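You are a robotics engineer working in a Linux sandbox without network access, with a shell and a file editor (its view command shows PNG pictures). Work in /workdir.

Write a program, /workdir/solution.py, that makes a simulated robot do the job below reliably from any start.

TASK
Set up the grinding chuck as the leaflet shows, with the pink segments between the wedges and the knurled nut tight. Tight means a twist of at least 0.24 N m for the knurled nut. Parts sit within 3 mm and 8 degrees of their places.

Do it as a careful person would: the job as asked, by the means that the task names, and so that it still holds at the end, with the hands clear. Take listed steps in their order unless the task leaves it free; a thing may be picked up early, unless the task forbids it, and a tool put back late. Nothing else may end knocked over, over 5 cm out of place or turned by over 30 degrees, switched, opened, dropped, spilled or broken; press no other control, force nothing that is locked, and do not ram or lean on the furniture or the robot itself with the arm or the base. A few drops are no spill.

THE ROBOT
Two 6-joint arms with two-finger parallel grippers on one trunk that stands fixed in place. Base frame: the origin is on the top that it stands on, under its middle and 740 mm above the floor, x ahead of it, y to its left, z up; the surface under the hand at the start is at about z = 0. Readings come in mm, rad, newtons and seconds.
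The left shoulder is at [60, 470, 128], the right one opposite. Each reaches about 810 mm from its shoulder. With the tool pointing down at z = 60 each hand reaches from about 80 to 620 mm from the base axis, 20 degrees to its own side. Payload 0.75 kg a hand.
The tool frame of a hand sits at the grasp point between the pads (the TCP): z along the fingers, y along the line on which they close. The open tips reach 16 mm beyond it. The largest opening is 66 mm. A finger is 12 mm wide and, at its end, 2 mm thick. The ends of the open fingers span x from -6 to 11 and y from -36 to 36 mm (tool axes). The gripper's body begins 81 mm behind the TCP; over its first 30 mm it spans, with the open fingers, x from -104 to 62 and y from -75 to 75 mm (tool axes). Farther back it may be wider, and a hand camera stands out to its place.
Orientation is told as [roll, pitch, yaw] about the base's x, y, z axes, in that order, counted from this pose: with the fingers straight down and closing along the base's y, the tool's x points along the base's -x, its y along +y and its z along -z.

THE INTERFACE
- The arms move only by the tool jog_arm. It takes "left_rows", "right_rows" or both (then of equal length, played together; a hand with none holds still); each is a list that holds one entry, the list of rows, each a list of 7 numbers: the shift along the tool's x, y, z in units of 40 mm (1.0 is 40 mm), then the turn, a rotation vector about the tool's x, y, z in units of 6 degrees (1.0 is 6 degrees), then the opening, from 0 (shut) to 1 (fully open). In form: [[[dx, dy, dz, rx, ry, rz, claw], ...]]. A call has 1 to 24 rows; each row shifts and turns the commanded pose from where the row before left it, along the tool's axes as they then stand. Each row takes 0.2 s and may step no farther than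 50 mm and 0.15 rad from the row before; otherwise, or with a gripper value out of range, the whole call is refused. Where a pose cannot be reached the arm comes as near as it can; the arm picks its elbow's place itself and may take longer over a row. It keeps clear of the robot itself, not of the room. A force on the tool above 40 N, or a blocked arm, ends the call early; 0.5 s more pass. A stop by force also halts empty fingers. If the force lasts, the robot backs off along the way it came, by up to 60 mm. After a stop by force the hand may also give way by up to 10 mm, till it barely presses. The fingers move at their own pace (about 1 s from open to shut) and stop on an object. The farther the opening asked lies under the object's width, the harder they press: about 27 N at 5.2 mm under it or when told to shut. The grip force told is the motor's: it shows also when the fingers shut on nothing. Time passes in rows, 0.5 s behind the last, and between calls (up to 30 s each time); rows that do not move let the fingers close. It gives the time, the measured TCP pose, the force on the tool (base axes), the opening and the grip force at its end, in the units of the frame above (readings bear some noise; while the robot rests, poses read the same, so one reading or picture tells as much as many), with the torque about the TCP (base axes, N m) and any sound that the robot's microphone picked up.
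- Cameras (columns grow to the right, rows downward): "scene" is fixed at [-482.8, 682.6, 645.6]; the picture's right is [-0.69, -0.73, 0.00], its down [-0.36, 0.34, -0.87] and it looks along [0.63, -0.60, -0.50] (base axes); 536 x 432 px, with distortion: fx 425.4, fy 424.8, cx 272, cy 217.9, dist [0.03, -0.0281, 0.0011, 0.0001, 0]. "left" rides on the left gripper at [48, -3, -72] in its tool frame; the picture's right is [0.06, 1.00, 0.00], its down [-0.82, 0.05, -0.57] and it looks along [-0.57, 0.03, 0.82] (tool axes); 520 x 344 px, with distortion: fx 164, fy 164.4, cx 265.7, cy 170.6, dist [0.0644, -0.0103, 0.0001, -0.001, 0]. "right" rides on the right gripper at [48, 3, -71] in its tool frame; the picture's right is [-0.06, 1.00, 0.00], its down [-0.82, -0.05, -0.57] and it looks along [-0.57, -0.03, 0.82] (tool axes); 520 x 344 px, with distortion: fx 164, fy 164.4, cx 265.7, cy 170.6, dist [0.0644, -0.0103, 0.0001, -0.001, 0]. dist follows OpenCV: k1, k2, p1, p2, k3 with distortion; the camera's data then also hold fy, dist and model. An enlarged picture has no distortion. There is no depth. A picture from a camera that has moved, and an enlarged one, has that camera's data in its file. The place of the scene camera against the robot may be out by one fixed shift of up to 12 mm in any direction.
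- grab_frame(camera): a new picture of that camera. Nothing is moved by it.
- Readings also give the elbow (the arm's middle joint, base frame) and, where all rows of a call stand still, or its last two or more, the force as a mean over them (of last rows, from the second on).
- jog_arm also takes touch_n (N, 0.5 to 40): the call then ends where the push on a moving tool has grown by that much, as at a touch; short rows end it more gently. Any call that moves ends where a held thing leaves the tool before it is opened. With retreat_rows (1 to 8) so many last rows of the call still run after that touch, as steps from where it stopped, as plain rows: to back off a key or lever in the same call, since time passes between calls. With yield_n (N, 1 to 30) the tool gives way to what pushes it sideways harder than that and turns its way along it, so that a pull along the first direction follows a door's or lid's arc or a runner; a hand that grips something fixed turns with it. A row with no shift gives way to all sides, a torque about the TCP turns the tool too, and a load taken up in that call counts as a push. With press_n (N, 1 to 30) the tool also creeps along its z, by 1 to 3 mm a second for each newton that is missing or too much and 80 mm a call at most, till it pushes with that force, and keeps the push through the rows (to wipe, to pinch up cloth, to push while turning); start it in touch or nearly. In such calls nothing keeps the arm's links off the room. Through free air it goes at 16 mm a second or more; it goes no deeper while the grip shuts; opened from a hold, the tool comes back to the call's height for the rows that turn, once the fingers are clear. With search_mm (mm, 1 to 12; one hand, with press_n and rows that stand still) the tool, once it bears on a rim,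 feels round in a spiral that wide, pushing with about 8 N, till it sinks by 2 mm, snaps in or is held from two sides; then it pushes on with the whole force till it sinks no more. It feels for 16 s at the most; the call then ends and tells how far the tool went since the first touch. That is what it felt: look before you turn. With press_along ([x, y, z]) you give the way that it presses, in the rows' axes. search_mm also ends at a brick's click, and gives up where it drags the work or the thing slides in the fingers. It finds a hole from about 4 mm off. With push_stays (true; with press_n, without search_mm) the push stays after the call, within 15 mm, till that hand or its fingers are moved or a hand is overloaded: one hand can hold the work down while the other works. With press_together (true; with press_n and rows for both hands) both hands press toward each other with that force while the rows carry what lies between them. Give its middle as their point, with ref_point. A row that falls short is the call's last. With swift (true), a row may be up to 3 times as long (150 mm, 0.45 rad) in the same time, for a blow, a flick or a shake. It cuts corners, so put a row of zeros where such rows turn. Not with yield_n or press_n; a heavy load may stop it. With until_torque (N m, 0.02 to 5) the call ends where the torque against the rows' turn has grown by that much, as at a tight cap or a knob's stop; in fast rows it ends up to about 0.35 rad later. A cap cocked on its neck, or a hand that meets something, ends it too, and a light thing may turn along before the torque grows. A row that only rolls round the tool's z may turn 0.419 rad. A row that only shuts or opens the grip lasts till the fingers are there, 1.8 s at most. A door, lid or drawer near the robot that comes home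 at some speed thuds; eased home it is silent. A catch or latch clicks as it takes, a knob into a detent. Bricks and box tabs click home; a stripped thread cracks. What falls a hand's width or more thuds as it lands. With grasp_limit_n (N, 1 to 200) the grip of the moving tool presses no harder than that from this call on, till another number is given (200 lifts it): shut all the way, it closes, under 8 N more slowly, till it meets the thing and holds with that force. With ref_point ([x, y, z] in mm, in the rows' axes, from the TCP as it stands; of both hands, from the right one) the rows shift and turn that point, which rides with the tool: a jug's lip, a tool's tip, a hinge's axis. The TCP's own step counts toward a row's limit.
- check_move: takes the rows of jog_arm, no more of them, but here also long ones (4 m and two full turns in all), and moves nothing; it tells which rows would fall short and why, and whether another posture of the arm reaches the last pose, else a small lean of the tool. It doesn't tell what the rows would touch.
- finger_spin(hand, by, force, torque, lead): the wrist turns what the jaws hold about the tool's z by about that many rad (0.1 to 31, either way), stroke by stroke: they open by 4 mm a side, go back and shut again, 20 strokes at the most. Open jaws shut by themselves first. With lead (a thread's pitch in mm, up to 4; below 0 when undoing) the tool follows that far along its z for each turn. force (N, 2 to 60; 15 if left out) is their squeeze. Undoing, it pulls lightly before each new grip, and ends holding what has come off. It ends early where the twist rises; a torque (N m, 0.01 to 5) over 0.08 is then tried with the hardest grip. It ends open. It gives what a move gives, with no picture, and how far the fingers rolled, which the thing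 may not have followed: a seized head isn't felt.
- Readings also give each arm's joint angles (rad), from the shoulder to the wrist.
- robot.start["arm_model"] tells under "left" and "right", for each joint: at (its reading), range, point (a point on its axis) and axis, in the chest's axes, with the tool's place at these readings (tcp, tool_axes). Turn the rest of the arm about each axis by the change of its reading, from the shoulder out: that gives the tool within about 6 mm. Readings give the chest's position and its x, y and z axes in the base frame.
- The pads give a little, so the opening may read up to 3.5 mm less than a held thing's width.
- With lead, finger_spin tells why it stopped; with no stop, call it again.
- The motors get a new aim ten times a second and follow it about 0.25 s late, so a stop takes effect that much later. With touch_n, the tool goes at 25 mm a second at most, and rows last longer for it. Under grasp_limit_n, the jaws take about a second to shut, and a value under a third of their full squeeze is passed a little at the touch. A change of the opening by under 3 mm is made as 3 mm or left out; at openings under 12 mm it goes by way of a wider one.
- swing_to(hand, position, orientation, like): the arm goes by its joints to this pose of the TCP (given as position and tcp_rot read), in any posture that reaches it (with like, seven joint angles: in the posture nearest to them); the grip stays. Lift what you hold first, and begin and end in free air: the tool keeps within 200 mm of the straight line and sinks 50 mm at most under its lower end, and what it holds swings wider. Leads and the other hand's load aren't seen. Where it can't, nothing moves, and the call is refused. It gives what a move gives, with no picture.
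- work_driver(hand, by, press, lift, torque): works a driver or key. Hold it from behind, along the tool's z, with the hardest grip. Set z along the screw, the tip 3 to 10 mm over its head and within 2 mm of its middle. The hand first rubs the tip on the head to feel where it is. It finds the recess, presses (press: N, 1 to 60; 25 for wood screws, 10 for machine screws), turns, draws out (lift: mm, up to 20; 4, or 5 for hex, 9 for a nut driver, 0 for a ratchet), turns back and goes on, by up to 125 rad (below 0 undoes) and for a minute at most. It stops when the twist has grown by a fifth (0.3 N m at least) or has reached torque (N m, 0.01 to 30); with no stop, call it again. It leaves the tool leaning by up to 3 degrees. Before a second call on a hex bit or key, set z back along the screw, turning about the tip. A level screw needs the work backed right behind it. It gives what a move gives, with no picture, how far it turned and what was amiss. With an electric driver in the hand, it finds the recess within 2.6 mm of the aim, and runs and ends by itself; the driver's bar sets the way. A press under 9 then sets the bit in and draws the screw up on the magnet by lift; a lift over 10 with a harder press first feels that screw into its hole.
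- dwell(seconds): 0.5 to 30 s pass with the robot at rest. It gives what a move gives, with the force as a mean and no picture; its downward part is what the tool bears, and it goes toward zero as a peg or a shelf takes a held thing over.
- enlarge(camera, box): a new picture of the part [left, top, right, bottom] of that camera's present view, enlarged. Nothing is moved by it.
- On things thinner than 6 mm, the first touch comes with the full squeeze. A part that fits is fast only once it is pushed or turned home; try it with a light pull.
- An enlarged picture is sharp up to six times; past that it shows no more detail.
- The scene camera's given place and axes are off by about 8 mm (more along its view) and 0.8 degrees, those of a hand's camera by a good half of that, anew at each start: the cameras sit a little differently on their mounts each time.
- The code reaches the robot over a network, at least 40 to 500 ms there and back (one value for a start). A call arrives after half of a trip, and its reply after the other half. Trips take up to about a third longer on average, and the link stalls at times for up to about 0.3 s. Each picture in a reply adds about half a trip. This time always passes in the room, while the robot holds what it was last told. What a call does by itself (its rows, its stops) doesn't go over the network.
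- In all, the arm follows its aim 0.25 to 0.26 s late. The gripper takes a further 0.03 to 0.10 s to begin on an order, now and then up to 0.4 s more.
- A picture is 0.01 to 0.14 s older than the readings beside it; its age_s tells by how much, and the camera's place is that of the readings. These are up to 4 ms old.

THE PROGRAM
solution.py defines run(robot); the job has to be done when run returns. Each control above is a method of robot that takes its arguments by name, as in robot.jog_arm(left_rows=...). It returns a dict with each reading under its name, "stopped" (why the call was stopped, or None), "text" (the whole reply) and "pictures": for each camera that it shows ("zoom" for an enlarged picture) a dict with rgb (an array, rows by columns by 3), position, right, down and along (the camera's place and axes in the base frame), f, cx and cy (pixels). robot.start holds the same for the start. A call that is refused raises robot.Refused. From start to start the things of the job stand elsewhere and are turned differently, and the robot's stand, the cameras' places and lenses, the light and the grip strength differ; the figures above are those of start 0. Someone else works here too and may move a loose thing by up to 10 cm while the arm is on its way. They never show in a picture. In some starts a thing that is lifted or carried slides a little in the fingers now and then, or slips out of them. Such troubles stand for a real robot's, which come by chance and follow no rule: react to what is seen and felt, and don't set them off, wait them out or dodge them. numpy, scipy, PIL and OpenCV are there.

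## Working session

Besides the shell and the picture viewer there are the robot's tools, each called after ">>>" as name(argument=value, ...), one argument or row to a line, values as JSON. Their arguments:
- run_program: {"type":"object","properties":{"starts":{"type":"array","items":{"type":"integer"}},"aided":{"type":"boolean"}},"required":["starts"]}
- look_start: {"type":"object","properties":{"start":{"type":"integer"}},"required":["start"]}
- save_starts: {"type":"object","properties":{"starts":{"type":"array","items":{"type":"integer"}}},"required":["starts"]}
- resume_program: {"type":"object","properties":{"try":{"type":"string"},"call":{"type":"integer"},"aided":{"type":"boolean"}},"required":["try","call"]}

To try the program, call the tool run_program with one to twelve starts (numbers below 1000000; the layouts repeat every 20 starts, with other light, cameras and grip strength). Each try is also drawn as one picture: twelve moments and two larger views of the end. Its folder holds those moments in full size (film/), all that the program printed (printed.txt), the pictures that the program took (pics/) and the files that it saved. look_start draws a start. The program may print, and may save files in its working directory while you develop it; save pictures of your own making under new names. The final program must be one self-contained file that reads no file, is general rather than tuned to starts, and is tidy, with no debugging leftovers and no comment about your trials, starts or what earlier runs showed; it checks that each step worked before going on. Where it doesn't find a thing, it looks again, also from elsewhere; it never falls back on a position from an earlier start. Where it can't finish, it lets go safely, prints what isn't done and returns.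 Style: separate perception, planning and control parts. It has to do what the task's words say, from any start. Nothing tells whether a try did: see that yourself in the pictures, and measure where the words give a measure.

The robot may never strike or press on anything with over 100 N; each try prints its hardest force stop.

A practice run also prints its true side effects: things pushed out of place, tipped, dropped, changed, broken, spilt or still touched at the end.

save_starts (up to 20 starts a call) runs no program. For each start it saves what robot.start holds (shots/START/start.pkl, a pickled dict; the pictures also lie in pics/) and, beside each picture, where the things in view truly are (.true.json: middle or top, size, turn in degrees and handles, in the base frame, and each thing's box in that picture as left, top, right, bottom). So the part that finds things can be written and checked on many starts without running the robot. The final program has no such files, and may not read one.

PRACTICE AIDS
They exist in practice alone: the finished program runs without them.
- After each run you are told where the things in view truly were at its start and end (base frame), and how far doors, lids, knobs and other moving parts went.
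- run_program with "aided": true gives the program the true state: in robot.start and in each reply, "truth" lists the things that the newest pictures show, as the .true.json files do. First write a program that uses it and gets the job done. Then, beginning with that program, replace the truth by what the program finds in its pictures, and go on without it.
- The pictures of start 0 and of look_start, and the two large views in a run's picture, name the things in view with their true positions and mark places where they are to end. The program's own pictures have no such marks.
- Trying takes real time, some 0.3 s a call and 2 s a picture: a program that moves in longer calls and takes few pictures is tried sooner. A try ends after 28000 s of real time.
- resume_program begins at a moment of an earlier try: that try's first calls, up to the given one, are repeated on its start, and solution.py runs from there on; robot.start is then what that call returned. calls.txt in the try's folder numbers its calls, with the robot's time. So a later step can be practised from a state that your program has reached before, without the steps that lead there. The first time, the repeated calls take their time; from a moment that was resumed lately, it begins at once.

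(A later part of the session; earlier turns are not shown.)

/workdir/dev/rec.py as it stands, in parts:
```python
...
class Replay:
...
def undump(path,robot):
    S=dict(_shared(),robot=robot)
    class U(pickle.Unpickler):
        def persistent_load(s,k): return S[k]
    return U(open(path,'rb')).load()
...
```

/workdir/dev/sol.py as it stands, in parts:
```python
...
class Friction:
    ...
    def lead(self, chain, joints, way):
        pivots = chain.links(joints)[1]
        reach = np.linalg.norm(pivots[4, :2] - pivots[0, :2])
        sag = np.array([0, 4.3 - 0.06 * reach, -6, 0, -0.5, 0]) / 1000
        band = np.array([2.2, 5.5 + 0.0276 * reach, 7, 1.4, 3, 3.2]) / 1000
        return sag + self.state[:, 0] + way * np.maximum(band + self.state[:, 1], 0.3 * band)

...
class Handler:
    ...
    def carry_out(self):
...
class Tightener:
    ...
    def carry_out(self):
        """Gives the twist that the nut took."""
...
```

```bash
cd /workdir/dev; cat > fr.py <<'E'
import sys,rec,sol,numpy as np
np.set_printoptions(precision=1,suppress=True,linewidth=220)
d,st,a,b=sys.argv[1],*map(int,sys.argv[2:5])
r=rec.Replay(f'/workdir/runs/{d}/log.pkl'); h=rec.undump(f'/workdir/runs/{d}/state_{st}.pkl',r); r.i=st
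old=sol.Arm.jog
def jog(s,commands,**k):
    q=s.joints; out=old(s,commands,**k)
    if a<=r.i<=b: print(r.i,'moved',(s.joints-q)[:5]*1e3,'cmd-q',(s.command-s.joints)*1e3,'sag',s.friction.lead(s.chain,s.joints,0)[:5]*1e3,'band',(s.friction.lead(s.chain,s.joints,1)-s.friction.lead(s.chain,s.joints,0))[:5]*1e3,'STOP' if out else '',round(s.claw,1))
    return out
sol.Arm.jog=jog
try: h.carry_out()
except BaseException as e: print(repr(e))
E
OMP_NUM_THREADS=1 timeout 200 python3 fr.py 023_start152 634 664 726
```

```text
664 moved [ 1.6 -1.3  4.9 -1.9 -5.5] cmd-q [ -2.6 -21.7 -13.    3.4   5.   -1. ] sag [ -0.4 -23.3  -7.9   1.4  -0.4] band [ 2.  18.8  6.2  0.8  3. ]  0.0
665 moved [-0.3 -0.1 -0.2  0.9  0.3] cmd-q [ -2.3 -21.6 -12.8   2.5   4.6  -5.4] sag [ -0.4 -23.3  -7.9   1.4  -0.4] band [ 2.  18.8  6.2  0.8  3. ]  0.6
666 moved [-1.1 -0.  -4.1  0.2  6.6] cmd-q [ -1.2 -21.6  -8.7   2.3  -1.9 -16.2] sag [ -0.4 -23.3  -7.9   1.4  -0.4] band [ 2.  18.9  6.2  0.8  3. ]  0.6
668 moved [ 0.1 -1.4  1.9 -0.7 -2.6] cmd-q [ -0.5 -21.9  -9.8   2.1   2.2  -5.5] sag [ -0.4 -23.3  -7.9   1.4  -0.4] band [ 2.  18.8  6.2  0.8  3. ]  0.6
669 moved [ 0.4 -0.2  0.3 -0.  -0.1] cmd-q [ -0.9 -21.8 -10.1   2.1   2.3  -5.9] sag [ -0.4 -23.3  -7.9   1.4  -0.4] band [ 2.  18.8  6.2  0.8  3. ]  0.0
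670 moved [-0.3  1.1  2.   0.9 -2.7] cmd-q [ -0.6 -22.9 -12.1   1.2   5.    9.7] sag [ -0.4 -23.3  -7.9   1.4  -0.4] band [ 2.  18.8  6.2  0.8  3. ]  0.0
671 moved [ 0.4  0.7 -1.6 -1.   2.1] cmd-q [ -1.  -23.6 -10.4   2.2   2.8  -5.1] sag [ -0.4 -23.3  -7.9   1.4  -0.4] band [ 2.  18.9  6.2  0.8  3. ]  0.6
672 moved [ 0.  -1.7  1.4 -0.9 -1.1] cmd-q [ -1.  -22.  -11.8   3.1   3.9 -18.8] sag [ -0.4 -23.3  -7.9   1.4  -0.4] band [ 2.  18.8  6.2  0.8  3. ]  0.6
674 moved [-0.1  5.8 -1.6  0.1 -4.1] cmd-q [-2.9 -4.3 -6.3  4.  -2.8 -3. ] sag [ -0.4 -23.3  -7.9   1.4  -0.4] band [ 2.  18.9  6.2  0.8  3. ]  0.6
675 moved [ 0.2 -0.1  0.6 -0.6 -2.4] cmd-q [ -0.7 -23.2  -8.4   2.5   2.   -3.6] sag [ -0.5 -23.3  -7.9   1.9  -0.3] band [ 2.1 18.9  6.2  1.1  2.9]  0.6
676 moved [ 0.2 -0.1  0.1 -0.  -0.1] cmd-q [ -0.9 -23.1  -8.6   2.5   2.1  -3.8] sag [ -0.5 -23.3  -7.9   1.9  -0.3] band [ 2.1 18.9  6.2  1.1  2.9]  0.0
677 moved [ 7.1 -1.1  5.2  9.3 -3.8] cmd-q [0. 0. 0. 0. 0. 0.] sag [ -0.5 -23.2  -7.9   1.9  -0.3] band [ 2.1 18.9  6.2  1.1  2.9] STOP 0.0
678 moved [-1.   0.5  0.3 -5.4  3. ] cmd-q [ 1.  -0.5 -0.3  5.4 -3.  16.4] sag [ -0.5 -23.2  -7.9   1.9  -0.3] band [ 2.1 18.9  6.2  1.1  2.9]  0.6
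679 moved [-1.7  0.4  0.7 -3.1  0.2] cmd-q [ 2.7 -0.9 -0.9  8.5 -3.2  8.4] sag [ -0.5 -23.2  -7.9   1.9  -0.3] band [ 2.1 18.9  6.2  1.1  2.9]  0.6
681 moved [ -6.4  -0.6 -19.   -5.5   8. ] cmd-q [-1.2 -1.8  1.6 10.  -8.3 14.2] sag [ -0.5 -23.3  -7.9   1.9  -0.3] band [ 2.1 18.9  6.2  1.1  2.9]  0.6
682 moved [ 0.4  0.8  4.   4.  -2. ] cmd-q [ 2.8 -1.9 10.9  8.3 -8.6 19.5] sag [ -0.2 -22.8  -5.1   3.3  -0.3] band [ 1.9 19.1  4.4  1.9  2.9]  0.6
683 moved [ 0.8 -0.6  1.6 -1.2 -1. ] cmd-q [ 2.5 -0.9 11.6 10.4 -8.6 18.1] sag [  0.2 -22.5  -3.5   3.9  -1.1] band [ 2.1 19.2  5.1  2.1  3.3]  0.6
684 moved [-0.9  0.7  6.  -0.5 -1.4] cmd-q [ 1.1 -1.1  7.4 12.1 -8.  17.3] sag [  0.2 -22.1  -2.3   4.7  -1.6] band [ 2.1 19.4  5.7  2.5  3.5]  0.6
685 moved [-0.4 -0.4  1.4  0.1 -4.2] cmd-q [ 4.  -0.3  6.7 13.3 -4.3 18.5] sag [  0.2 -21.9  -1.9   5.6  -2. ] band [ 2.1 19.4  5.9  2.9  3.6]  0.6
686 moved [0.2 0.6 0.4 0.5 4.2] cmd-q [ 4.5 -0.5  6.7 14.  -1.1 20.6] sag [  0.7 -21.6  -1.6   6.5  -1.8] band [ 2.3 19.6  6.   3.2  3.6]  0.6
687 moved [-0.1  0.6 -0.9  0.6  2.3] cmd-q [  5.2  -0.7   8.   14.4 -10.7  22.3] sag [  1.1 -21.4  -1.3   7.3  -2.4] band [ 2.5 19.6  6.1  3.5  3.1]  0.6
688 moved [ 0.  -1.6  2.4  0.6 -5.5] cmd-q [ 5.7  1.1  6.  14.7 -6.1 17.1] sag [  1.5 -21.2  -1.    7.9  -3.1] band [ 2.6 19.7  6.3  3.7  3.5]  0.6
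689 moved [-0.8 -0.4 -0.4  0.8  3.1] cmd-q [  2.7 -20.5  -0.5   7.7  -6.1  19. ] sag [  1.9 -20.8  -0.9   8.5  -3. ] band [ 2.8 19.8  6.3  3.9  3.4]  0.6
690 moved [ 0.2  0.1 -0.2 -2.1 -0.1] cmd-q [  2.4 -20.5  -0.3   9.8  -6.   22.1] sag [  1.9 -20.8  -0.9   8.5  -3. ] band [ 2.8 19.8  6.3  3.9  3.4]  0.6
691 moved [-0.8 -0.3 -1.4  1.3 -1.1] cmd-q [  3.3 -20.2   1.1   8.5  -4.9  22.2] sag [  1.9 -20.8  -0.9   8.5  -3. ] band [ 2.8 19.8  6.3  3.9  3.4]  0.6
692 moved [ 1.3  0.6 -8.  -2.7  6.1] cmd-q [  2.  -20.8   9.1  11.1 -11.   19.9] sag [  1.9 -20.9  -0.9   8.5  -3. ] band [ 2.8 19.8  6.3  3.9  3.4]  0.6
693 moved [-0.7 -0.2 -0.6  1.5 -0.1] cmd-q [  2.7 -20.5   9.7   9.7 -10.8  23.8] sag [  1.9 -20.9  -0.9   8.5  -3. ] band [ 2.8 19.8  6.3  3.9  3.4]  0.6
694 moved [ 1.3 -2.3  4.3 -0.9 -6.7] cmd-q [  1.4 -18.2   5.4  10.5  -4.1  17.6] sag [  1.9 -20.8  -0.9   8.5  -3. ] band [ 2.8 19.8  6.3  3.9  3.4]  0.0
695 moved [-0.2  0.4 -0.7 -0.4  0.2] cmd-q [  1.6 -18.6   6.1  10.9  -4.4  39.6] sag [  1.9 -20.8  -0.9   8.5  -3. ] band [ 2.8 19.8  6.3  3.9  3.4]  0.0
696 moved [-2.2 -1.1  1.5 -0.3 -3.6] cmd-q [  3.8 -17.5   4.6  11.2  -0.8  38.8] sag [  1.9 -20.8  -0.9   8.5  -3. ] band [ 2.8 19.8  6.3  3.9  3.4]  0.0
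697 moved [-1.7 -0.3  0.9  1.4 -2.2] cmd-q [  5.5 -17.3   3.7   9.8   1.5  47.8] sag [  1.9 -20.8  -0.9   8.5  -3. ] band [ 2.8 19.8  6.3  3.9  3.4]  0.0
698 moved [-2.5 -0.3 -0.5 -0.9 -1.8] cmd-q [  8.  -17.    4.2  10.7   3.3  39. ] sag [  1.9 -20.8  -0.9   8.5  -3. ] band [ 2.8 19.8  6.3  3.9  3.4]  0.0
699 moved [ 2.7  0.1 -1.4  0.5 10.2] cmd-q [  5.3 -17.    5.5  10.2  -6.9  18. ] sag [  1.9 -20.8  -0.9   8.5  -3. ] band [ 2.8 19.8  6.3  3.9  3.4]  0.6
700 moved [ 0.5 -0.5  0.8  0.9  0.7] cmd-q [  4.8 -16.6   4.8   9.3  -7.7  11.6] sag [  1.9 -20.8  -0.9   8.5  -3. ] band [ 2.8 19.8  6.3  3.9  3.4]  0.6
702 moved [ 4.3  0.7 -0.   4.7  0.1] cmd-q [  4.9   3.9  13.   11.5 -10.7  23. ] sag [  1.9 -20.8  -0.9   8.5  -3. ] band [ 2.8 19.8  6.3  3.9  3.4]  0.6
703 moved [ 0.1  0.2  5.1 -1.4 -2.9] cmd-q [ 1.8  4.6  8.9  9.7 -8.5 21.8] sag [  1.9 -20.1  -0.1   8.3  -3.5] band [ 2.8 20.   6.6  3.9  3.7]  0.6
704 moved [ 0.2 -1.1  4.6 -0.  -3.6] cmd-q [ 1.7  6.6  4.7  8.3 -5.2 20.5] sag [  1.9 -19.4   0.2   8.3  -3.7] band [ 2.8 20.2  6.7  3.9  3.8]  0.6
705 moved [-0.4  0.3 -2.3 -0.6  3.3] cmd-q [ 2.4  7.3 -6.6  9.  -0.9 23. ] sag [  1.9 -18.6  -0.1   8.3  -3.4] band [ 2.8 20.5  6.6  3.9  3.6]  0.6
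706 moved [ 0.7  0.7 -1.7  3.2 -2.3] cmd-q [ 1.3  7.6  1.6 10.1 -5.9 20.1] sag [  1.9 -17.9  -0.    8.3  -3.6] band [ 2.8 20.8  6.6  3.9  3.5]  0.6
707 moved [-1.7 -0.9  6.  -5.3  1.9] cmd-q [ 3.6  9.4  2.3  7.3 -0.7 15.5] sag [  1.9 -17.2  -0.    7.8  -3.5] band [ 2.8 21.   6.6  3.7  3.4]  0.6
708 moved [ -0.7   1.3 -10.6   1.7   1.5] cmd-q [ 6.7  9.1 -0.5 13.3 -5.1 23.4] sag [  1.9 -16.5  -0.5   8.9  -3.6] band [ 2.8 21.3  6.4  2.9  3.3]  0.6
709 moved [ 0.4  0.   3.2  4.9 -1.7] cmd-q [ 7.5  9.9  9.4  8.8 -7.4 23.3] sag [  2.8 -15.9   0.5   9.2  -3.6] band [ 3.1 21.5  5.6  3.1  3.3]  0.6
710 moved [1.3 0.7 0.2 0.9 1.9] cmd-q [  2.  -16.    0.7   7.6  -5.6  14.3] sag [  3.3 -15.3   0.9   8.5  -3.7] band [ 3.3 21.7  5.8  2.7  3.4]  0.6
711 moved [-0.2 -0.7  0.5 -0.  -0.6] cmd-q [  2.2 -15.2   0.2   7.6  -5.   29.4] sag [  3.3 -15.3   0.9   8.5  -3.7] band [ 3.3 21.7  5.8  2.7  3.4]  0.6
712 moved [-0.3 -0.9  0.5  1.  -0.9] cmd-q [  2.5 -14.4  -0.3   6.6  -4.   29. ] sag [  3.3 -15.3   0.9   8.5  -3.7] band [ 3.3 21.7  5.8  2.7  3.4]  0.6
713 moved [-0.6 -0.6 -0.8 -0.3  1.5] cmd-q [  3.1 -13.8   0.5   6.9  -5.5  26.2] sag [  3.3 -15.3   0.9   8.5  -3.7] band [ 3.3 21.7  5.8  2.7  3.4]  0.6
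714 moved [-0.2 -0.8  1.   0.1 -3.9] cmd-q [  3.3 -13.   -0.5   6.8  -1.6  25.4] sag [  3.3 -15.3   0.9   8.5  -3.7] band [ 3.3 21.7  5.8  2.7  3.4]  0.6
715 moved [-0.2  1.1 -1.7 -3.1  3.4] cmd-q [  3.5 -14.2   1.2   9.9  -5.   18.6] sag [  3.3 -15.3   0.9   8.5  -3.7] band [ 3.3 21.7  5.8  2.7  3.4]  0.0
716 moved [-0.9 -1.2  1.7 -1.8 -4.6] cmd-q [  4.4 -12.9  -0.6  11.7  -0.4  42.2] sag [  3.3 -15.3   0.9   8.5  -3.7] band [ 3.3 21.7  5.8  2.7  3.4]  0.0
717 moved [-0.3 -0.5  0.9 -0.7 -1.4] cmd-q [  4.7 -12.4  -1.4  12.4   1.   51.3] sag [  3.3 -15.2   0.9   8.5  -3.7] band [ 3.3 21.7  5.8  2.7  3.4]  0.0
718 moved [-1.5  1.  -1.9 -0.  -1.3] cmd-q [  6.2 -13.4   0.5  12.4   2.3  38.7] sag [  3.3 -15.3   0.9   8.5  -3.7] band [ 3.3 21.7  5.8  2.7  3.4]  0.0
719 moved [-1.7 -0.8  0.3 -2.3 -2.1] cmd-q [  7.9 -12.6   0.2  14.7   4.4  46.6] sag [  3.3 -15.3   0.9   8.5  -3.7] band [ 3.3 21.7  5.8  2.7  3.4]  0.0
720 moved [ 2.5  0.5 -4.1  1.3 13.1] cmd-q [  5.4 -13.1   4.4  13.4  -8.6  24.9] sag [  3.3 -15.3   0.9   8.5  -3.7] band [ 3.3 21.7  5.8  2.7  3.4]  0.6
721 moved [ 1.8  0.2 -1.3  2.1  0.8] cmd-q [  3.6 -13.3   5.6  11.3  -9.5   5.1] sag [  3.3 -15.3   0.9   8.5  -3.7] band [ 3.3 21.7  5.8  2.7  3.4]  0.6
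723 moved [ 4.1  7.6  3.9  0.3 -4.5] cmd-q [ 4.5  6.1  9.7  8.2 -8.7 17.5] sag [  3.3 -15.3   0.9   8.5  -3.7] band [ 3.3 21.7  5.8  2.7  3.4]  0.6
724 moved [-1.7 -0.1 -1.  -1.7  2.2] cmd-q [ -0.6 -15.3  11.1  10.2 -11.2  14. ] sag [  2.7 -15.4   1.2   8.5  -3.9] band [ 3.1 21.7  6.   2.7  3.5]  0.6
725 moved [-0.  -0.4  0.4  0.   0.1] cmd-q [  2.7 -15.    1.3   8.5  -4.4  15.8] sag [  2.6 -15.4   1.7   8.5  -4.4] band [ 3.2 21.7  6.2  2.7  3.7]  0.6
726 moved [ 0.3  0.4 -0.  -3.4 -4.3] cmd-q [  2.4 -15.4   1.3  11.9  -0.1  21.6] sag [  2.6 -15.4   1.7   8.5  -4.4] band [ 3.2 21.7  6.2  2.7  3.7]  0.6
```

```bash
cd /workdir; awk '$1>=345 && $1<=760' runs/023_start140/trace.txt | grep -v "^[0-9]*  held\|^[0-9]*  part" | cut -c1-170
```

```text
346  lower -0.3 [1.8, -13.5, 16.0]
348  aim [ 0.6 -0.5  0.1  0.3  0.2 -0.3] chuck 0.54 [ 0.3  0.5 -1.3 -0.1  0.2  0.1]
353  seat segment 4 True 0.71 156 [ 0.5 -0.3  0.3  0.5  0.2 -0.3]
353 == pink segment left seat 2 tilt 0 0 width 20.5 from [166. 147.  32.] up 1.0 t 562
368  STOP stopped in row 9 (left hand): the held thing left the tool; the commanded p [-0.3, 1.0, -0.8] [159.7 112.9 121.5]
368 TROUBLE in travel : the left arm stopped in row 9 (left hand): the held thing left the tool score 0.75
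368  recover 0.0 True
371  search ['pink segment']
452  search ['pink segment']
544 == pink segment left seat 2 tilt 0 0 width 20.5 from [ 70.6 156.3  32. ] up 1.0 t 981
564  aim [ 0.4  1.  32.1  0.4  0.  -0.6] chuck 0.57 [ 0.5 -0.5 -0.6  0.  -0.4  0.2]
568  aim [-0.5  0.2 32.4 -0.1  0.  -0.1] chuck 0.56 [ 0.6  0.4 -1.3  0.1 -0.4  0.3]
575  lower 0.5 [0.1, -6.3, 14.0]
577  aim [0.2 0.4 0.  0.1 0.2 0. ] chuck 0.55 [ 1.1  0.2 -0.9  0.2 -0.3  0.4]
582  seat segment 2 True 0.75 177 [ 0.3  0.5  0.8 -0.   0.1  0.2]
582  search ['pink segment']
593  take_in - + seg(114,105)
593 == pink segment left seat 5 tilt 0 0 width 20.5 from [164.9 214.2  32. ] up 1.0 t 1067
609  aim [-0.5  3.4 30.7 -3.8 -0.2  1.3] chuck 0.46 [ 0.3 -0.5 -0.2  0.6 -0.5 -0.3]
614  aim [ 0.3 -0.7 32.   0.6 -0.6 -0.5] chuck 0.46 [ 0.2  0.2 -1.2  0.8  0.   0.1]
617  aim [ 0.1  0.2 31.6 -0.2  0.   0.1] chuck 0.46 [ 0.3  0.6 -1.4  0.8  0.   0.1]
624  lower 1.7 [5.4, -18.8, 16.1]
626  aim [-0.1  0.5  0.3  1.   0.7  0. ] chuck 0.5 [ 0.2  0.  -0.8 -0.2  0.4  0.2]
631  seat segment 5 True 0.76 149 [-1.3  1.5  0.3 -0.3 -0.4  0.6]
631 == pink segment left seat 1 tilt 12 12 width 20.5 from [  9.1 333.9  32.1] up 1.0 t 1121
649  aim [ 1.6 -0.1 29.9  0.3  0.2  0.2] chuck 0.48 [ 0.5  0.   0.3  0.1 -0.7 -0.2]
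653  aim [-0.1  0.1 29.9 -2.2  0.4  0.3] chuck 0.49 [ 0.5  0.3 -0.4  0.3 -0.8 -0.2]
658  aim [ 0.5 -0.3 31.5 -0.3 -0.2  0.2] chuck 0.49 [ 0.2  0.5 -0.2  0.3 -0.7 -0.4]
665  lower -0.9 [2.3, -3.4, 10.4]
667  aim [ 0.6 -0.4 -0.7 -0.  -0.1 -0.6] chuck 0.5 [ 0.5  0.2 -0.4  0.2 -0.8 -0.1]
672  seat segment 1 False 0.58 155 [ 0.5 -0.7  4.  -0.9  0.1  0.2]
672 TROUBLE in check_seat : the pink segment does not sit right score 0.58
672  recover 29.6 False
677  inspect 0.46 [161.6   2.   -0.2  -0.3  -0.3   0.1]
677  seat segment 3 True 0.67 195 [ 0.2 -0.5  0.5 -0.4 -0.2 -0.4]
677  seat segment 4 True 0.67 173 [-0.1 -0.7  1.4 -0.6 -0.1  0.3]
677  seat segment 2 True 0.84 52 [ 0.1  1.   0.9  0.  -0.3  0.3]
677  seat segment 5 True 0.67 179 [-0.5  0.7  0.7  0.  -0.6  0.6]
677  seat segment 1 True 0.68 140 [ 0.3 -0.9  0.3  0.2 -0.1 -0.6]
677 == pink segment left seat None tilt 38 55 width 20.5 from [113.8 105.2  17.7] up -0.0 t 1192
693  aim [ 0.5  1.2 10.4  0.2  0.3  0.4] chuck 0.53 [ 0.2  0.6 -0.6  0.4 -0.9 -0.2]
696  lower -1.0 [-0.4, -3.6, 7.2]
699 == pink segment left seat 0 tilt 0 0 width 20.5 from [100. 180.  32.] up 1.0 t 1235
714  STOP stopped in row 8 (left hand): the held thing left the tool; the commanded p [-2.0, 5.0, -2.8] [123.4 124.  158.2]
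714 TROUBLE in travel : the left arm stopped in row 8 (left hand): the held thing left the tool score 0.79
714  recover 0.0 True
717  search ['pink segment']
720  take_in - + seg(135,209)
720 == pink segment left seat None tilt 45 45 width 38 from [135.3 208.8  10.1] up -0.0 t 1271
736  aim [ 1.3  0.4 10.1  0.3 -0.3 -0.1] chuck 0.53 [ 0.2  0.6 -0.6  0.4 -0.9 -0.2]
739  lower -1.2 [1.6, 3.0, 9.0]
742 == pink segment left seat 0 tilt 0 0 width 20.5 from [100. 180.  32.] up 1.0 t 1312
760  aim [-2.7  0.3 30.6  0.6  0.1 -0.1] chuck 0.45 [ 0.2 -0.6  0.4 -0.5 -0.1 -0.2]
```

```bash
cd /workdir; awk '$1>=185 && $1<=260' runs/023_start151/trace.txt | cut -c1-170; python3 dev/lg.py 023_start151 196 212 | cut -c1-250
```

```text
185  lower -0.5 [0.1, 0.6, 7.6]
187  held 0.85 [-0.  -1.1  0.4  0.   0.2  0.1] 19.9
187  aim [-0.5  0.  -0.5 -0.  -0.2 -0.1] chuck 0.75 [ 0.3 -0.2 -0.2 -0.  -0.1 -0. ]
192  seat wedge 1 True 0.88 281 [-0.4 -0.1 -0.1 -0.   0.  -0.2]
192 == steel wedge right seat 4 tilt 12 12 width 20.5 from [ 257.4 -233.4   11. ] up 1.0 t 265
196  part 0.84 [ 0.2  0.   0.3 -0.2 -0.  -0.5]
199  part 0.8 [ 0.2  0.   0.1 -0.1 -0.1 -0.1]
205  held 0.83 [ 0.  -0.3  0.7  0.4  0.1  0.3] 19.9
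206  STOP stopped in row 1 (right hand): the held thing left the tool; the commanded  [1.9, 1.8, 2.1] [ 259.6 -234.    47.6]
206 TROUBLE in travel : the right arm stopped in row 1 (right hand): the held thing left the tool score 0.83
206  recover 0.0 True
209  search ['steel wedge']
212  take_in - + wed(254,-232)
212 == steel wedge right seat 0 tilt 12 12 width 20.5 from [ 254.4 -232.5   11. ] up 1.0 t 295
216  part 0.83 [ 0.8  0.3  0.2 -0.1  0.1 -0.3]
219  part 0.8 [ 0.3 -0.7  0.1 -0.1 -0.  -0. ]
226  held 0.82 [ 0.1  1.1  0.   0.4 -0.3  0. ] 19.9
229  held 0.87 [ 0.1  1.1  0.1  0.4 -0.2  0. ] 19.9
229  aim [ 1.1 -1.3 28.8  0.9 -0.3 -0.5] chuck 0.66 [ 0.6 -0.2 -0.4 -0.5 -0.3  0.3]
234  held 0.87 [ 0.1  1.1  0.1  0.4 -0.2  0. ] 19.9
234  aim [ 0.7 -0.  24.2  0.1  0.4 -0. ] chuck 0.66 [ 0.6 -0.4 -0.5 -0.5 -0.5  0.3]
239  lower -0.1 [3.7, 9.0, 12.3]
241  held 0.88 [ 0.1  1.1  0.1  0.4 -0.2  0.1] 19.9
241  aim [ 0.3 -0.2 -0.6 -0.1  0.2 -0. ] chuck 0.62 [ 0.5 -0.5 -0.1 -0.3 -0.5  0.2]
246  seat wedge 0 True 0.84 258 [ 0.3 -0.3 -0.   0.3  0.2  0. ]
246 == steel wedge right seat 4 tilt 0 0 width 20.5 from [ -14.8 -161.2   11. ] up 1.0 t 335
251  part 0.75 [-0.9 -0.5 -0.5 -0.1  0.   0.1]
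254  part 0.78 [ 0.5 -0.2 -0.5 -0.1 -0.1 -0.1]
197 check_move right
198 jog r 6 [13.1  5.3 53.9] rz -0.0 q -0.019 M -0.03 [165.0, 0.0] t 275.7 [ 262.1 -234.    48.9] F [1.4, -1.4, 6.1] gap 34.9 0.0 ('wedge', [260.0, -235.0, 11.0], -40.0)   
200 jog r 4 [ 2.9  1.6 15.9] rz -0.0 q 0.0 M -0.02 [165.0, 0.0] t 277.6 [ 261.1 -232.    31.6] F [1.8, 0.0, 7.6] gap 34.9 0.0 ('wedge', [260.0, -235.0, 11.0], -40.0)   
201 jog r 3 [ 1.1 -1.4  4.5] rz -0.0 q 0.0 M -0.09 [165.0, 0.0] t 278.9 [ 261.8 -232.    27. ] F [0.0, 1.8, 7.7] gap 34.9 0.1 ('wedge', [260.0, -235.0, 11.0], -40.0)   
202 jog r 2 [-5.3  0.3 -4.6] rz 0.01 q 0.002 M -0.02 [165.0, 0.0] t 280.0 [ 262.1 -232.7   27.2] F [-0.7, -4.2, -3.8] gap 34.9 0.1 ('wedge', [260.0, -235.0, 11.0], -40.0)   
203 jog r 2 [0. 0. 0.] rz 0.0 q 0.005 M 0.01 [165.0, 0.0] t 281.3 [ 262.4 -232.9   27.4] F [-0.8, -2.5, -0.1] gap 19.9 32.8 ('wedge', [260.0, -235.0, 11.0], -40.0)   
204 jog r 5 [ -8.2  -3.4 -25.4] rz 0.01 q -0.003 M 0.01 [165.0, 0.0] t 283.0 [ 263.4 -234.9   45.1] F [0.3, 1.1, -11.6] gap 19.9 33.1 ('wedge', [261.0, -237.0, 29.0], -40.0)   
206 jog r 18 [ -9.7 185.1 -26.7] rz 0.87 q -0.003 M -0.03 [165.0, 0.0] t 284.5 [ 264.1 -234.7   45.8] F [1.9, 1.8, 2.1] gap 0.0 25.8 ('wedge', [258.0, -235.0, 11.0], -39.0) stopped in row 1 (right hand): the held thing left the tool; the comma  
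207 jog r 2 [0. 0. 0.] rz 0.0 q 0.002 M 0.0 [165.0, 0.0] t 286.0 [ 264.2 -234.8   45.8] F [1.8, 0.3, 2.9] gap 30.9 0.1 ('wedge', [258.0, -235.0, 11.0], -39.0)   
208 jog r 10 [-21.8  -8.8 -80.8] rz 0.02 q -0.014 M 0.01 [] t 288.7 [ 266.7 -235.9  122.4] F [1.9, 2.8, -9.2] gap 30.9 0.1 ('wedge', [258.0, -235.0, 11.0], -39.0)   
209 swi r 1 [0 0 0] rz 0.0 q -0.014 M 0.0 [] t 289.6 [ 266.9 -236.   122.6] F [0.9, 0.3, 4.9] gap 30.9 0.1 ('wedge', [258.0, -235.0, 11.0], -39.0)   
210 jog r 21 [  -6.3   68.3 -137.7] rz -0.67 q -0.457 M -0.01 [165.0, 0.0] t 294.6 [ 184.1 -230.3  247.6] F [3.0, 2.4, -1.9] gap 30.9 0.0 ('nut', [208.0, -200.0, 8.0], 12.0)   
```

```bash
cd /workdir; cat dev/hist.py dev/vw.py; python3 dev/hist.py 023_start140 segment 360 600 | cut -c1-200 | head -50; ls runs/023_start140
```

```text
"""History of true poses: prints each time a thing is at a pose not seen before. usage: hist.py run name-substring [from] [to]"""
import sys,pickle,numpy as np
d=sys.argv[1]; key=sys.argv[2]; a=int(sys.argv[3]) if len(sys.argv)>3 else 0; b=int(sys.argv[4]) if len(sys.argv)>4 else 10**6
log,_=pickle.load(open(f'/workdir/runs/{d}/log.pkl','rb')); seen=set(); out=[]
for i,(n,k,r) in enumerate(log):
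    if isinstance(r,str): continue
    for t in r.get('truth') or []:
        v=(t['name'],*map(int,t['centre']),int(t['yaw']),t['tilt'])
        if key in t['name'] and v not in seen:
            seen.add(v)
            if a<=i<=b: out.append(f"{i}:{v[0].split()[-1][:3]}{v[1:]}".replace(' ',''))
print(' '.join(out))
"""Replay a run up to a call and draw the last fits over the pictures. usage: vw.py run call [call...] (uses the run's own sol)"""
import sys,os,shutil,pickle
d=sys.argv[1]; calls=[int(c) for c in sys.argv[2:]]
os.makedirs('/tmp/old',exist_ok=True); shutil.copy(f'/workdir/runs/{d}/sol_used.txt','/tmp/old/sol.py'); sys.path[:0]=['/tmp/old','/workdir/dev']
import sol, rec, cv2, numpy as np
from sol import *
def draw(shot,shape,T,blockers,size=640):
    p=shot.pictures[0]; k=size/p.rgb.shape[1]; im=cv2.resize(p.rgb[...,::-1],None,fx=k,fy=k,interpolation=cv2.INTER_CUBIC)
    ch=visible_points(shot,shape,T,blockers)
    for q in p.project(apply(inv(shot.camera)@T,shape.points[ch])): cv2.circle(im,tuple(int(v) for v in (q+.5)*k),1,(0,255,0),-1)
    return im
r=rec.Replay(f'/workdir/runs/{d}/log.pkl'); r.log=r.log[:max(calls)+1]
s=max(int(f[6:-4]) for f in os.listdir(f'/workdir/runs/{d}') if f.startswith('state_') and f[6].isdigit() and int(f[6:-4])<min(calls))
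h=rec.undump(f'/workdir/runs/{d}/state_{s}.pkl',r); r.i=s; ims={}
oldfit=sol.fit
def fit(shots,shape,T,prior,scales,blockers=NO_TRIANGLES,anchor=None):
    f=oldfit(shots,shape,T,prior,scales,blockers,anchor)
    if r.i in calls and shape is h.kind.solid and scales[-1]<=2:
        im=draw(shots[0],shape,f.pose,blockers); cv2.putText(im,f'{r.i} {f.score:.2f}',(5,20),0,.7,(0,0,255),2); ims.setdefault(r.i,[]).append(im)
    return f
sol.fit=fit
try: h.carry_out()
except BaseException as e: print(repr(e))
L=[im for c in calls for im in ims.get(c,[])][:6]; L+=[L[0]*0]*(-len(L)%2)
cv2.imwrite('/workdir/v/a.png',np.vstack([np.hstack([cv2.resize(i,(640,427)) for i in L[k:k+2]]) for k in range(0,len(L),2)]))
366:seg(171,145,51,30,0) 368:seg(138,90,26,116,69) 559:seg(75,154,32,63,2) 560:seg(75,154,50,63,2) 561:seg(75,154,51,63,2) 562:seg(136,93,25,116,72) 562:seg(134,51,78,120,0) 565:seg(135,93,24,116,72) 
calls.txt
film
film.png
log.pkl
pics
printed.txt
sol_used.txt
solution.py
state_109.pkl
state_144.pkl
state_174.pkl
state_208.pkl
state_242.pkl
state_284.pkl
state_322.pkl
state_353.pkl
state_544.pkl
state_593.pkl
state_631.pkl
state_677.pkl
state_699.pkl
state_720.pkl
state_742.pkl
state_77.pkl
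state_781.pkl
state_820.pkl
state_857.pkl
state_888.pkl
state_end.pkl
survey.pkl
trace.txt
```

```bash
cd /workdir; cat > dev/slips.py <<'E'
import pickle,glob,numpy as np,sys
np.set_printoptions(precision=0,suppress=True,linewidth=220)
for d in sorted(glob.glob('runs/*/log.pkl')):
    if len(sys.argv)>1 and d.split('/')[1]<sys.argv[1]: continue
    try: log,_=pickle.load(open(d,'rb'))
    except Exception: continue
    held={}; n=0; out=[]
    for i,(name,k,r) in enumerate(log):
        if isinstance(r,str) or name!='jog_arm': continue
        s='left' if 'left_rows' in k else 'right'; p=np.array(r[s+'_position'])
        rows=np.array(k[s+'_rows'][0])
        if rows[-1,6]==0 and r[s+'_finger_gap']>5 and s not in held: held[s]=(i,r['time_s'],p); n+=1
        elif s in held and rows[-1,6]==0 and r[s+'_finger_gap']<3:
            j,t,p0=held.pop(s); out.append(f"   call {i} (+{i-j}) dt {r['time_s']-t:.1f} moved {p-p0} at {p} {(r['stopped'] or '')[:40]}")
        elif s in held and rows[-1,6]>0: held.pop(s)
    if n>3: print(d.split('/')[1],'grasps',n); out and print('\n'.join(out))
E
timeout 550 python3 dev/slips.py
```

```text
012_start56 grasps 15
013_start56 grasps 7
014_start56 grasps 8
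015_start56 grasps 8
016_start56 grasps 13
017_start61 grasps 5
017_start64 grasps 15
   call 90 (+1) dt 2.2 moved [ 0. -1. 20.] at [  19. -281.   50.] stopped in row 5 (right hand): the held 
   call 107 (+1) dt 2.3 moved [ 0. -0. 20.] at [  20. -281.   49.] stopped in row 5 (right hand): the held 
   call 224 (+1) dt 2.1 moved [ 0.  0. 20.] at [ 118. -219.   51.] stopped in row 5 (right hand): the held 
017_start68 grasps 7
   call 319 (+3) dt 5.2 moved [-5. 54. 40.] at [ 233. -127.   66.] stopped in row 7 (right hand): the held 
020_start60 grasps 24
020_start61 grasps 16
   call 674 (+17) dt 23.3 moved [-118.  279.   67.] at [176.  -7.  88.] stopped in row 1 (right hand): the held 
020_start64 grasps 19
   call 158 (+3) dt 5.1 moved [ 5.  1. 81.] at [  -8. -179.  110.] stopped in row 6 (right hand): the held 
   call 611 (+3) dt 4.9 moved [ -3.   1. 106.] at [245. 374. 131.] stopped in row 6 (left hand): the held t
   call 736 (+37) dt 70.0 moved [-62. 273.  98.] at [161.   4. 119.] stopped in row 4 (right hand): the held 
020_start68 grasps 22
020_start83 grasps 14
020_start86 grasps 6
020_start94 grasps 15
   call 598 (+10) dt 13.2 moved [-41. 240.  66.] at [185.   3.  86.] stopped in row 9 (right hand): the held 
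020_start97 grasps 16
   call 625 (+11) dt 15.4 moved [-73. 262.  66.] at [171.   3.  86.] stopped in row 2 (right hand): the held 
021_start103 grasps 22
021_start106 grasps 22
021_start114 grasps 21
023_start140 grasps 25
   call 368 (+3) dt 5.9 moved [-10. -31.  66.] at [157. 108. 121.] stopped in row 9 (left hand): the held t
   call 714 (+3) dt 5.7 moved [ 23. -52. 103.] at [120. 119. 158.] stopped in row 8 (left hand): the held t
023_start142 grasps 21
023_start144 grasps 22
023_start145 grasps 24
023_start147 grasps 24
   call 392 (+3) dt 5.3 moved [  5. -14.  96.] at [ 24. 263. 152.] stopped in row 6 (left hand): the held t
   call 593 (+3) dt 5.9 moved [-0.  0. 85.] at [227. 320. 110.] stopped in row 7 (left hand): the held t
023_start148 grasps 12
023_start149 grasps 22
023_start150 grasps 12
023_start151 grasps 22
   call 206 (+3) dt 3.2 moved [ 2. -2. 18.] at [ 264. -235.   46.] stopped in row 1 (right hand): the held 
023_start152 grasps 23
```

```bash
cd /workdir; python3 dev/hist.py 023_start140 segment 560 700 | cut -c1-1500; ls runs/023_start140/pics | sed -n '100,130p'; cat runs/023_start140/calls.txt | sed -n '366,385p' | cut -c1-200
```

```text
560:seg(75,154,50,63,2) 561:seg(75,154,51,63,2) 562:seg(136,93,25,116,72) 562:seg(134,51,78,120,0) 565:seg(135,93,24,116,72) 565:seg(135,52,77,120,0) 566:seg(135,51,78,120,0) 569:seg(135,52,74,120,0) 570:seg(118,103,18,139,89) 570:seg(135,52,69,120,0) 571:seg(118,103,17,139,90) 571:seg(135,51,63,120,0) 572:seg(135,51,59,120,0) 573:seg(135,51,54,120,0) 574:seg(134,52,49,120,0) 575:seg(134,52,46,120,0) 576:seg(134,51,46,120,0) 578:seg(105,0,46,179,0) 605:seg(169,213,51,-5,0) 607:seg(199,-50,77,-59,3) 609:seg(199,-50,76,-59,3) 610:seg(195,-53,78,-60,1) 612:seg(194,-53,77,-60,1) 615:seg(195,-53,76,-60,1) 618:seg(196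,-53,74,-60,1) 619:seg(195,-52,67,-60,1) 620:seg(195,-52,61,-60,1) 621:seg(195,-52,56,-60,1) 622:seg(194,-52,52,-60,1) 623:seg(195,-52,48,-60,1) 624:seg(195,-52,46,-60,1) 627:seg(195,-51,46,-60,1) 628:seg(195,-51,46,-60,0) 643:seg(13,334,32,-24,0) 644:seg(13,334,52,-24,1) 646:seg(187,116,106,60,6) 647:seg(196,53,77,60,0) 650:seg(193,53,76,60,3) 651:seg(193,52,77,60,3) 654:seg(194,52,78,59,1) 655:seg(195,52,78,60,1) 658:seg(195,52,79,60,1) 659:seg(195,52,73,60,1) 660:seg(196,52,69,60,1) 661:seg(194,52,63,60,1) 662:seg(195,52,59,59,1) 663:seg(195,51,54,60,1) 664:seg(194,52,49,60,1) 665:seg(195,52,46,59,1) 669:seg(196,52,46,59,0) 688:seg(118,103,18,139,90) 689:seg(118,104,35,140,90) 690:seg(119,104,36,139,90) 691:seg(161,211,70,112,147) 692:seg(102,179,43,45,179) 694:seg(102,178,38,45,179) 695:seg(102,177,35,44,179) 696:seg(102,177,32,44,180) 698:seg(101,177,32,44,180)
133_zoom.png
138_zoom.json
138_zoom.png
139_zoom.json
139_zoom.png
142_zoom.json
142_zoom.png
151_zoom.json
151_zoom.png
153_zoom.json
153_zoom.png
154_zoom.json
154_zoom.png
158_zoom.json
158_zoom.png
159_zoom.json
159_zoom.png
166_zoom.json
166_zoom.png
167_zoom.json
167_zoom.png
171_zoom.json
171_zoom.png
172_zoom.json
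172_zoom.png
176_zoom.json
176_zoom.png
177_zoom.json
177_zoom.png
180_zoom.json
180_zoom.png
366 584.5 s jog_arm
367 584.9 s enlarge
368 588.5 s jog_arm
369 590.2 s jog_arm
370 592.0 s jog_arm
371 593.2 s swing_to
372 598.1 s jog_arm
373 598.5 s enlarge
374 599.0 s enlarge
375 603.2 s jog_arm
376 603.6 s enlarge
377 604.2 s enlarge
378 609.5 s jog_arm
379 609.8 s enlarge
380 610.4 s enlarge
381 614.0 s jog_arm
382 619.0 s jog_arm
383 619.3 s enlarge
384 619.9 s enlarge
385 626.0 s jog_arm
```

```bash
cd /workdir; cat mont.py | head -20; python3 - <<'E'
import cv2,numpy as np,glob
fs=[f for f in sorted(glob.glob('runs/023_start140/pics/*.png')) if 372<=int(f.split('/')[-1][:3])<=402]
print(fs)
ims=[cv2.resize(cv2.imread(f),(450,300)) for f in fs][:12]
for im,f in zip(ims,fs): cv2.putText(im,f.split('/')[-1][:3],(5,20),0,.7,(0,0,255),2)
ims+=[ims[0]*0]*(-len(ims)%4)
cv2.imwrite('v/a.png',np.vstack([np.hstack(ims[i:i+4]) for i in range(0,len(ims),4)]))
E
```

```text
import sys, cv2, numpy as np
def mont(files, out, cols=2, scale=1.0, gamma=1.0, label=True):
    ims=[]
    for f in files:
        im=cv2.imread(f) if isinstance(f,str) else f
        if gamma!=1.0: im=(255*(im/255.)**gamma).astype(np.uint8)
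        im=cv2.resize(im,None,fx=scale,fy=scale,interpolation=cv2.INTER_CUBIC if scale>1 else cv2.INTER_AREA)
        if label and isinstance(f,str): cv2.putText(im,f.split('/')[-1][:-4],(3,12),0,0.45,(0,255,255),1)
        ims.append(im)
    h=max(i.shape[0] for i in ims); w=max(i.shape[1] for i in ims)
    rows=(len(ims)+cols-1)//cols
    M=np.zeros((rows*h,cols*w,3),np.uint8)
    for k,i in enumerate(ims):
        M[(k//cols)*h:(k//cols)*h+i.shape[0],(k%cols)*w:(k%cols)*w+i.shape[1]]=i
    cv2.imwrite(out,M)
if __name__=='__main__':
    mont(sys.argv[5:],sys.argv[1],int(sys.argv[2]),float(sys.argv[3]),float(sys.argv[4]))
['runs/023_start140/pics/377_zoom.png', 'runs/023_start140/pics/381_zoom.png', 'runs/023_start140/pics/382_zoom.png', 'runs/023_start140/pics/390_zoom.png', 'runs/023_start140/pics/391_zoom.png', 'runs/023_start140/pics/395_zoom.png', 'runs/023_start140/pics/396_zoom.png', 'runs/023_start140/pics/401_zoom.png', 'runs/023_start140/pics/402_zoom.png']
```

View /workdir/v/a.png

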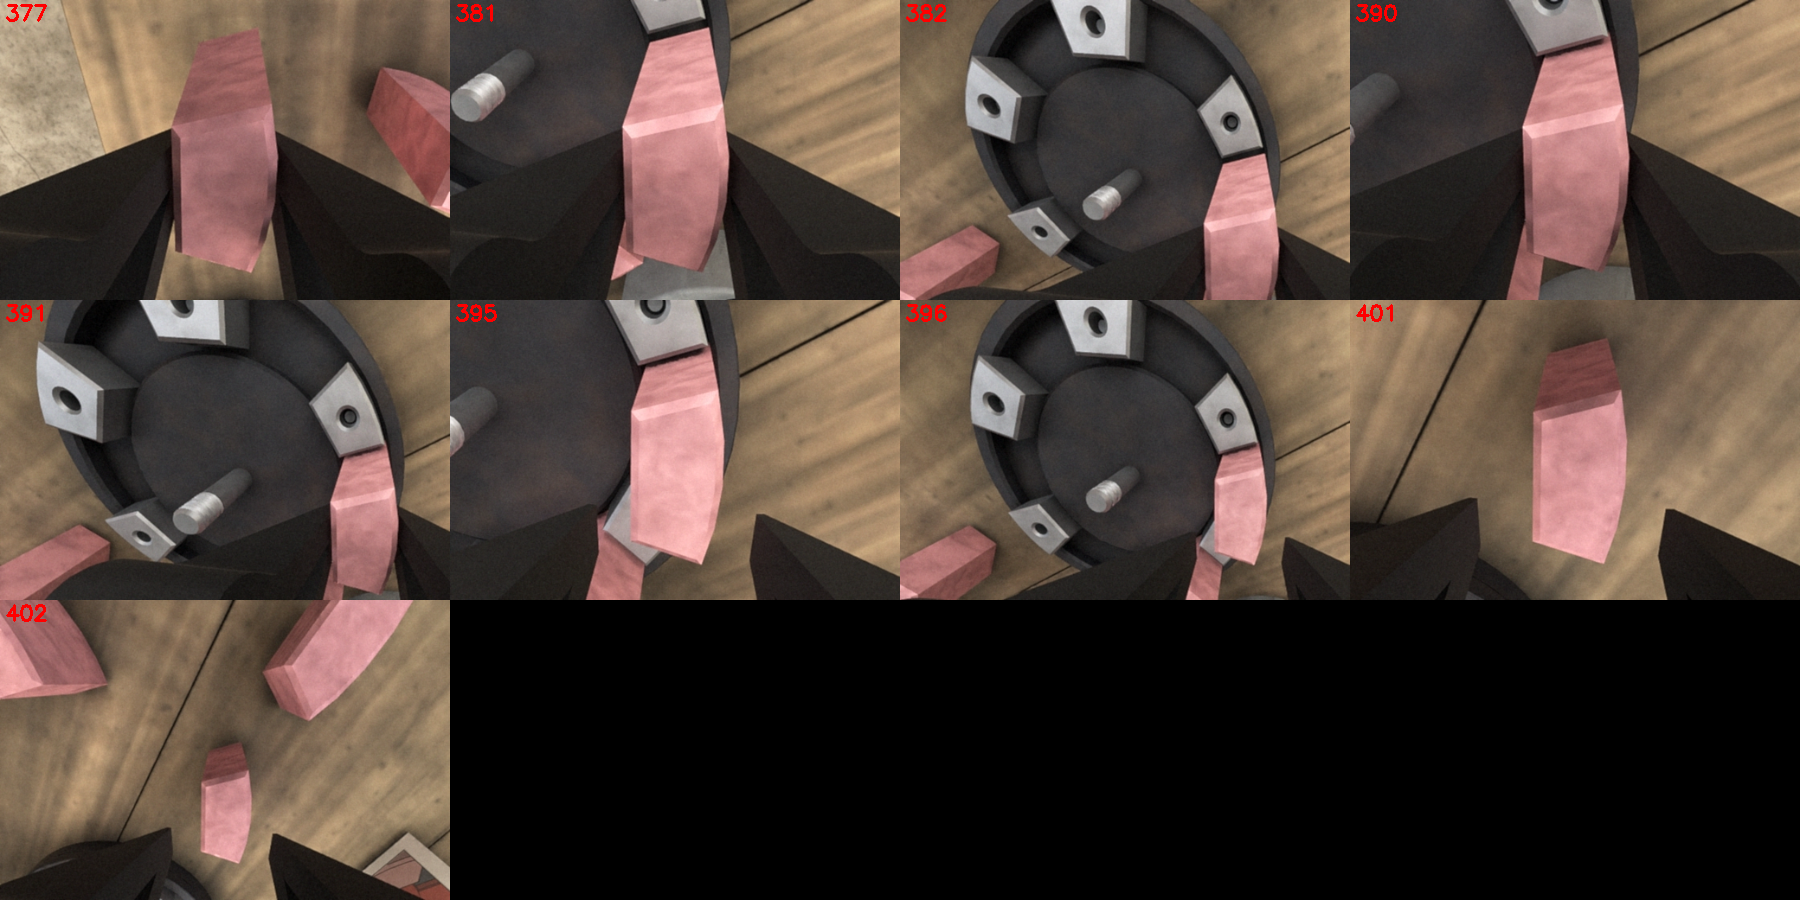

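```bash
cd /workdir; cat > dev/pics.py <<'E'
import cv2,numpy as np,pickle,sys
d,a,b=sys.argv[1],int(sys.argv[2]),int(sys.argv[3]); w=int(sys.argv[4]) if len(sys.argv)>4 else 420
log,_=pickle.load(open(f'/workdir/runs/{d}/log.pkl','rb')); ims=[]
for i in range(a,min(b+1,len(log))):
    n,k,r=log[i]
    if n=='enlarge':
        im=cv2.resize(cv2.imdecode(r['pictures']['zoom']['rgb'],1)[...,::-1],(w,w*2//3),interpolation=cv2.INTER_AREA); cv2.putText(im,str(i),(5,20),0,.7,(0,0,255),2); ims.append(im)
c=max(1,1700//w); ims=ims[:c*3]; ims+=[ims[0]*0]*(-len(ims)%c)
cv2.imwrite('/workdir/v/a.png',np.vstack([np.hstack(ims[i:i+c]) for i in range(0,len(ims),c)]))
E
python3 dev/pics.py 023_start140 372 392 400
```

```text
(no output)
```

View /workdir/v/a.png

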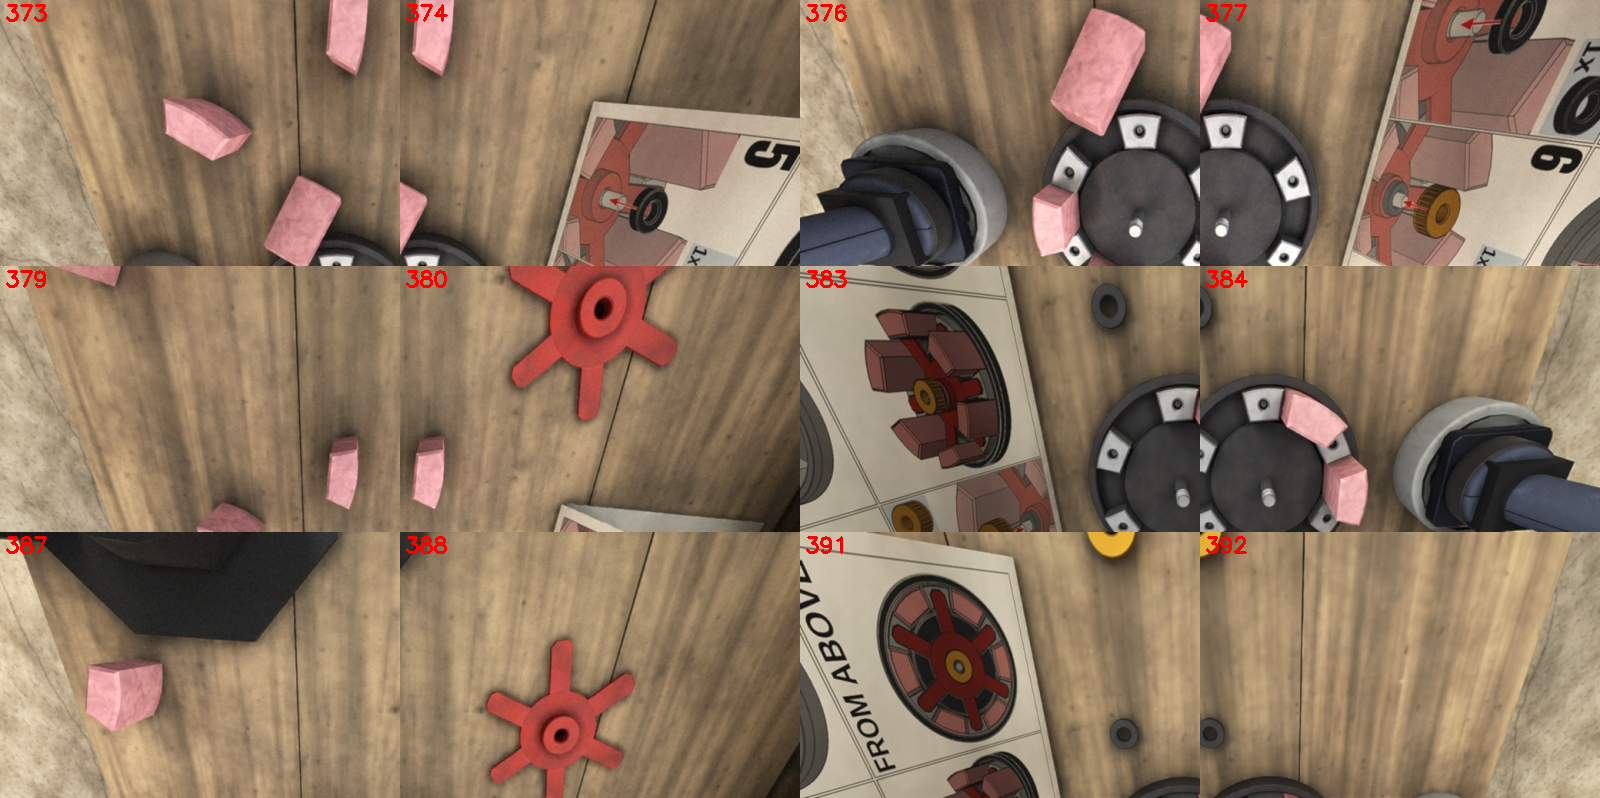

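```bash
cd /workdir; rm -rf runs/023*/pics runs/022*/pics; cat dev/ed.py; cat dev/stub.py; cat dev/build.py; df -h /workdir | tail -1; nproc
```

```text
def sub(f,a,b,n=1):
    f='/workdir/src/'+f; s=open(f).read(); assert s.count(a)>=1,(f,a); assert n!=1 or s.count(a)==1,(f,a,s.count(a)); open(f,'w').write(s.replace(a,b))
def cut(f,a,b,new):
    f='/workdir/src/'+f; s=open(f).read(); i=s.index(a); j=s.index(b,i) if b else len(s); open(f,'w').write(s[:i]+new+s[j:])
import sys; sys.path.insert(0,'/workdir/dev')
import tr
def run(robot): tr.run(robot)
import glob,os
def build(out='/workdir/dev/sol.py'):
    s=''.join(open(f).read() for f in sorted(glob.glob('/workdir/src/*.py')))
    if os.path.exists(out) and open(out).read()==s: return
    t=out+str(os.getpid()); open(t,'w').write(s); os.replace(t,out)
if __name__=='__main__': build()
/dev/vda        252G  4.7G   77G   6% /
2
```

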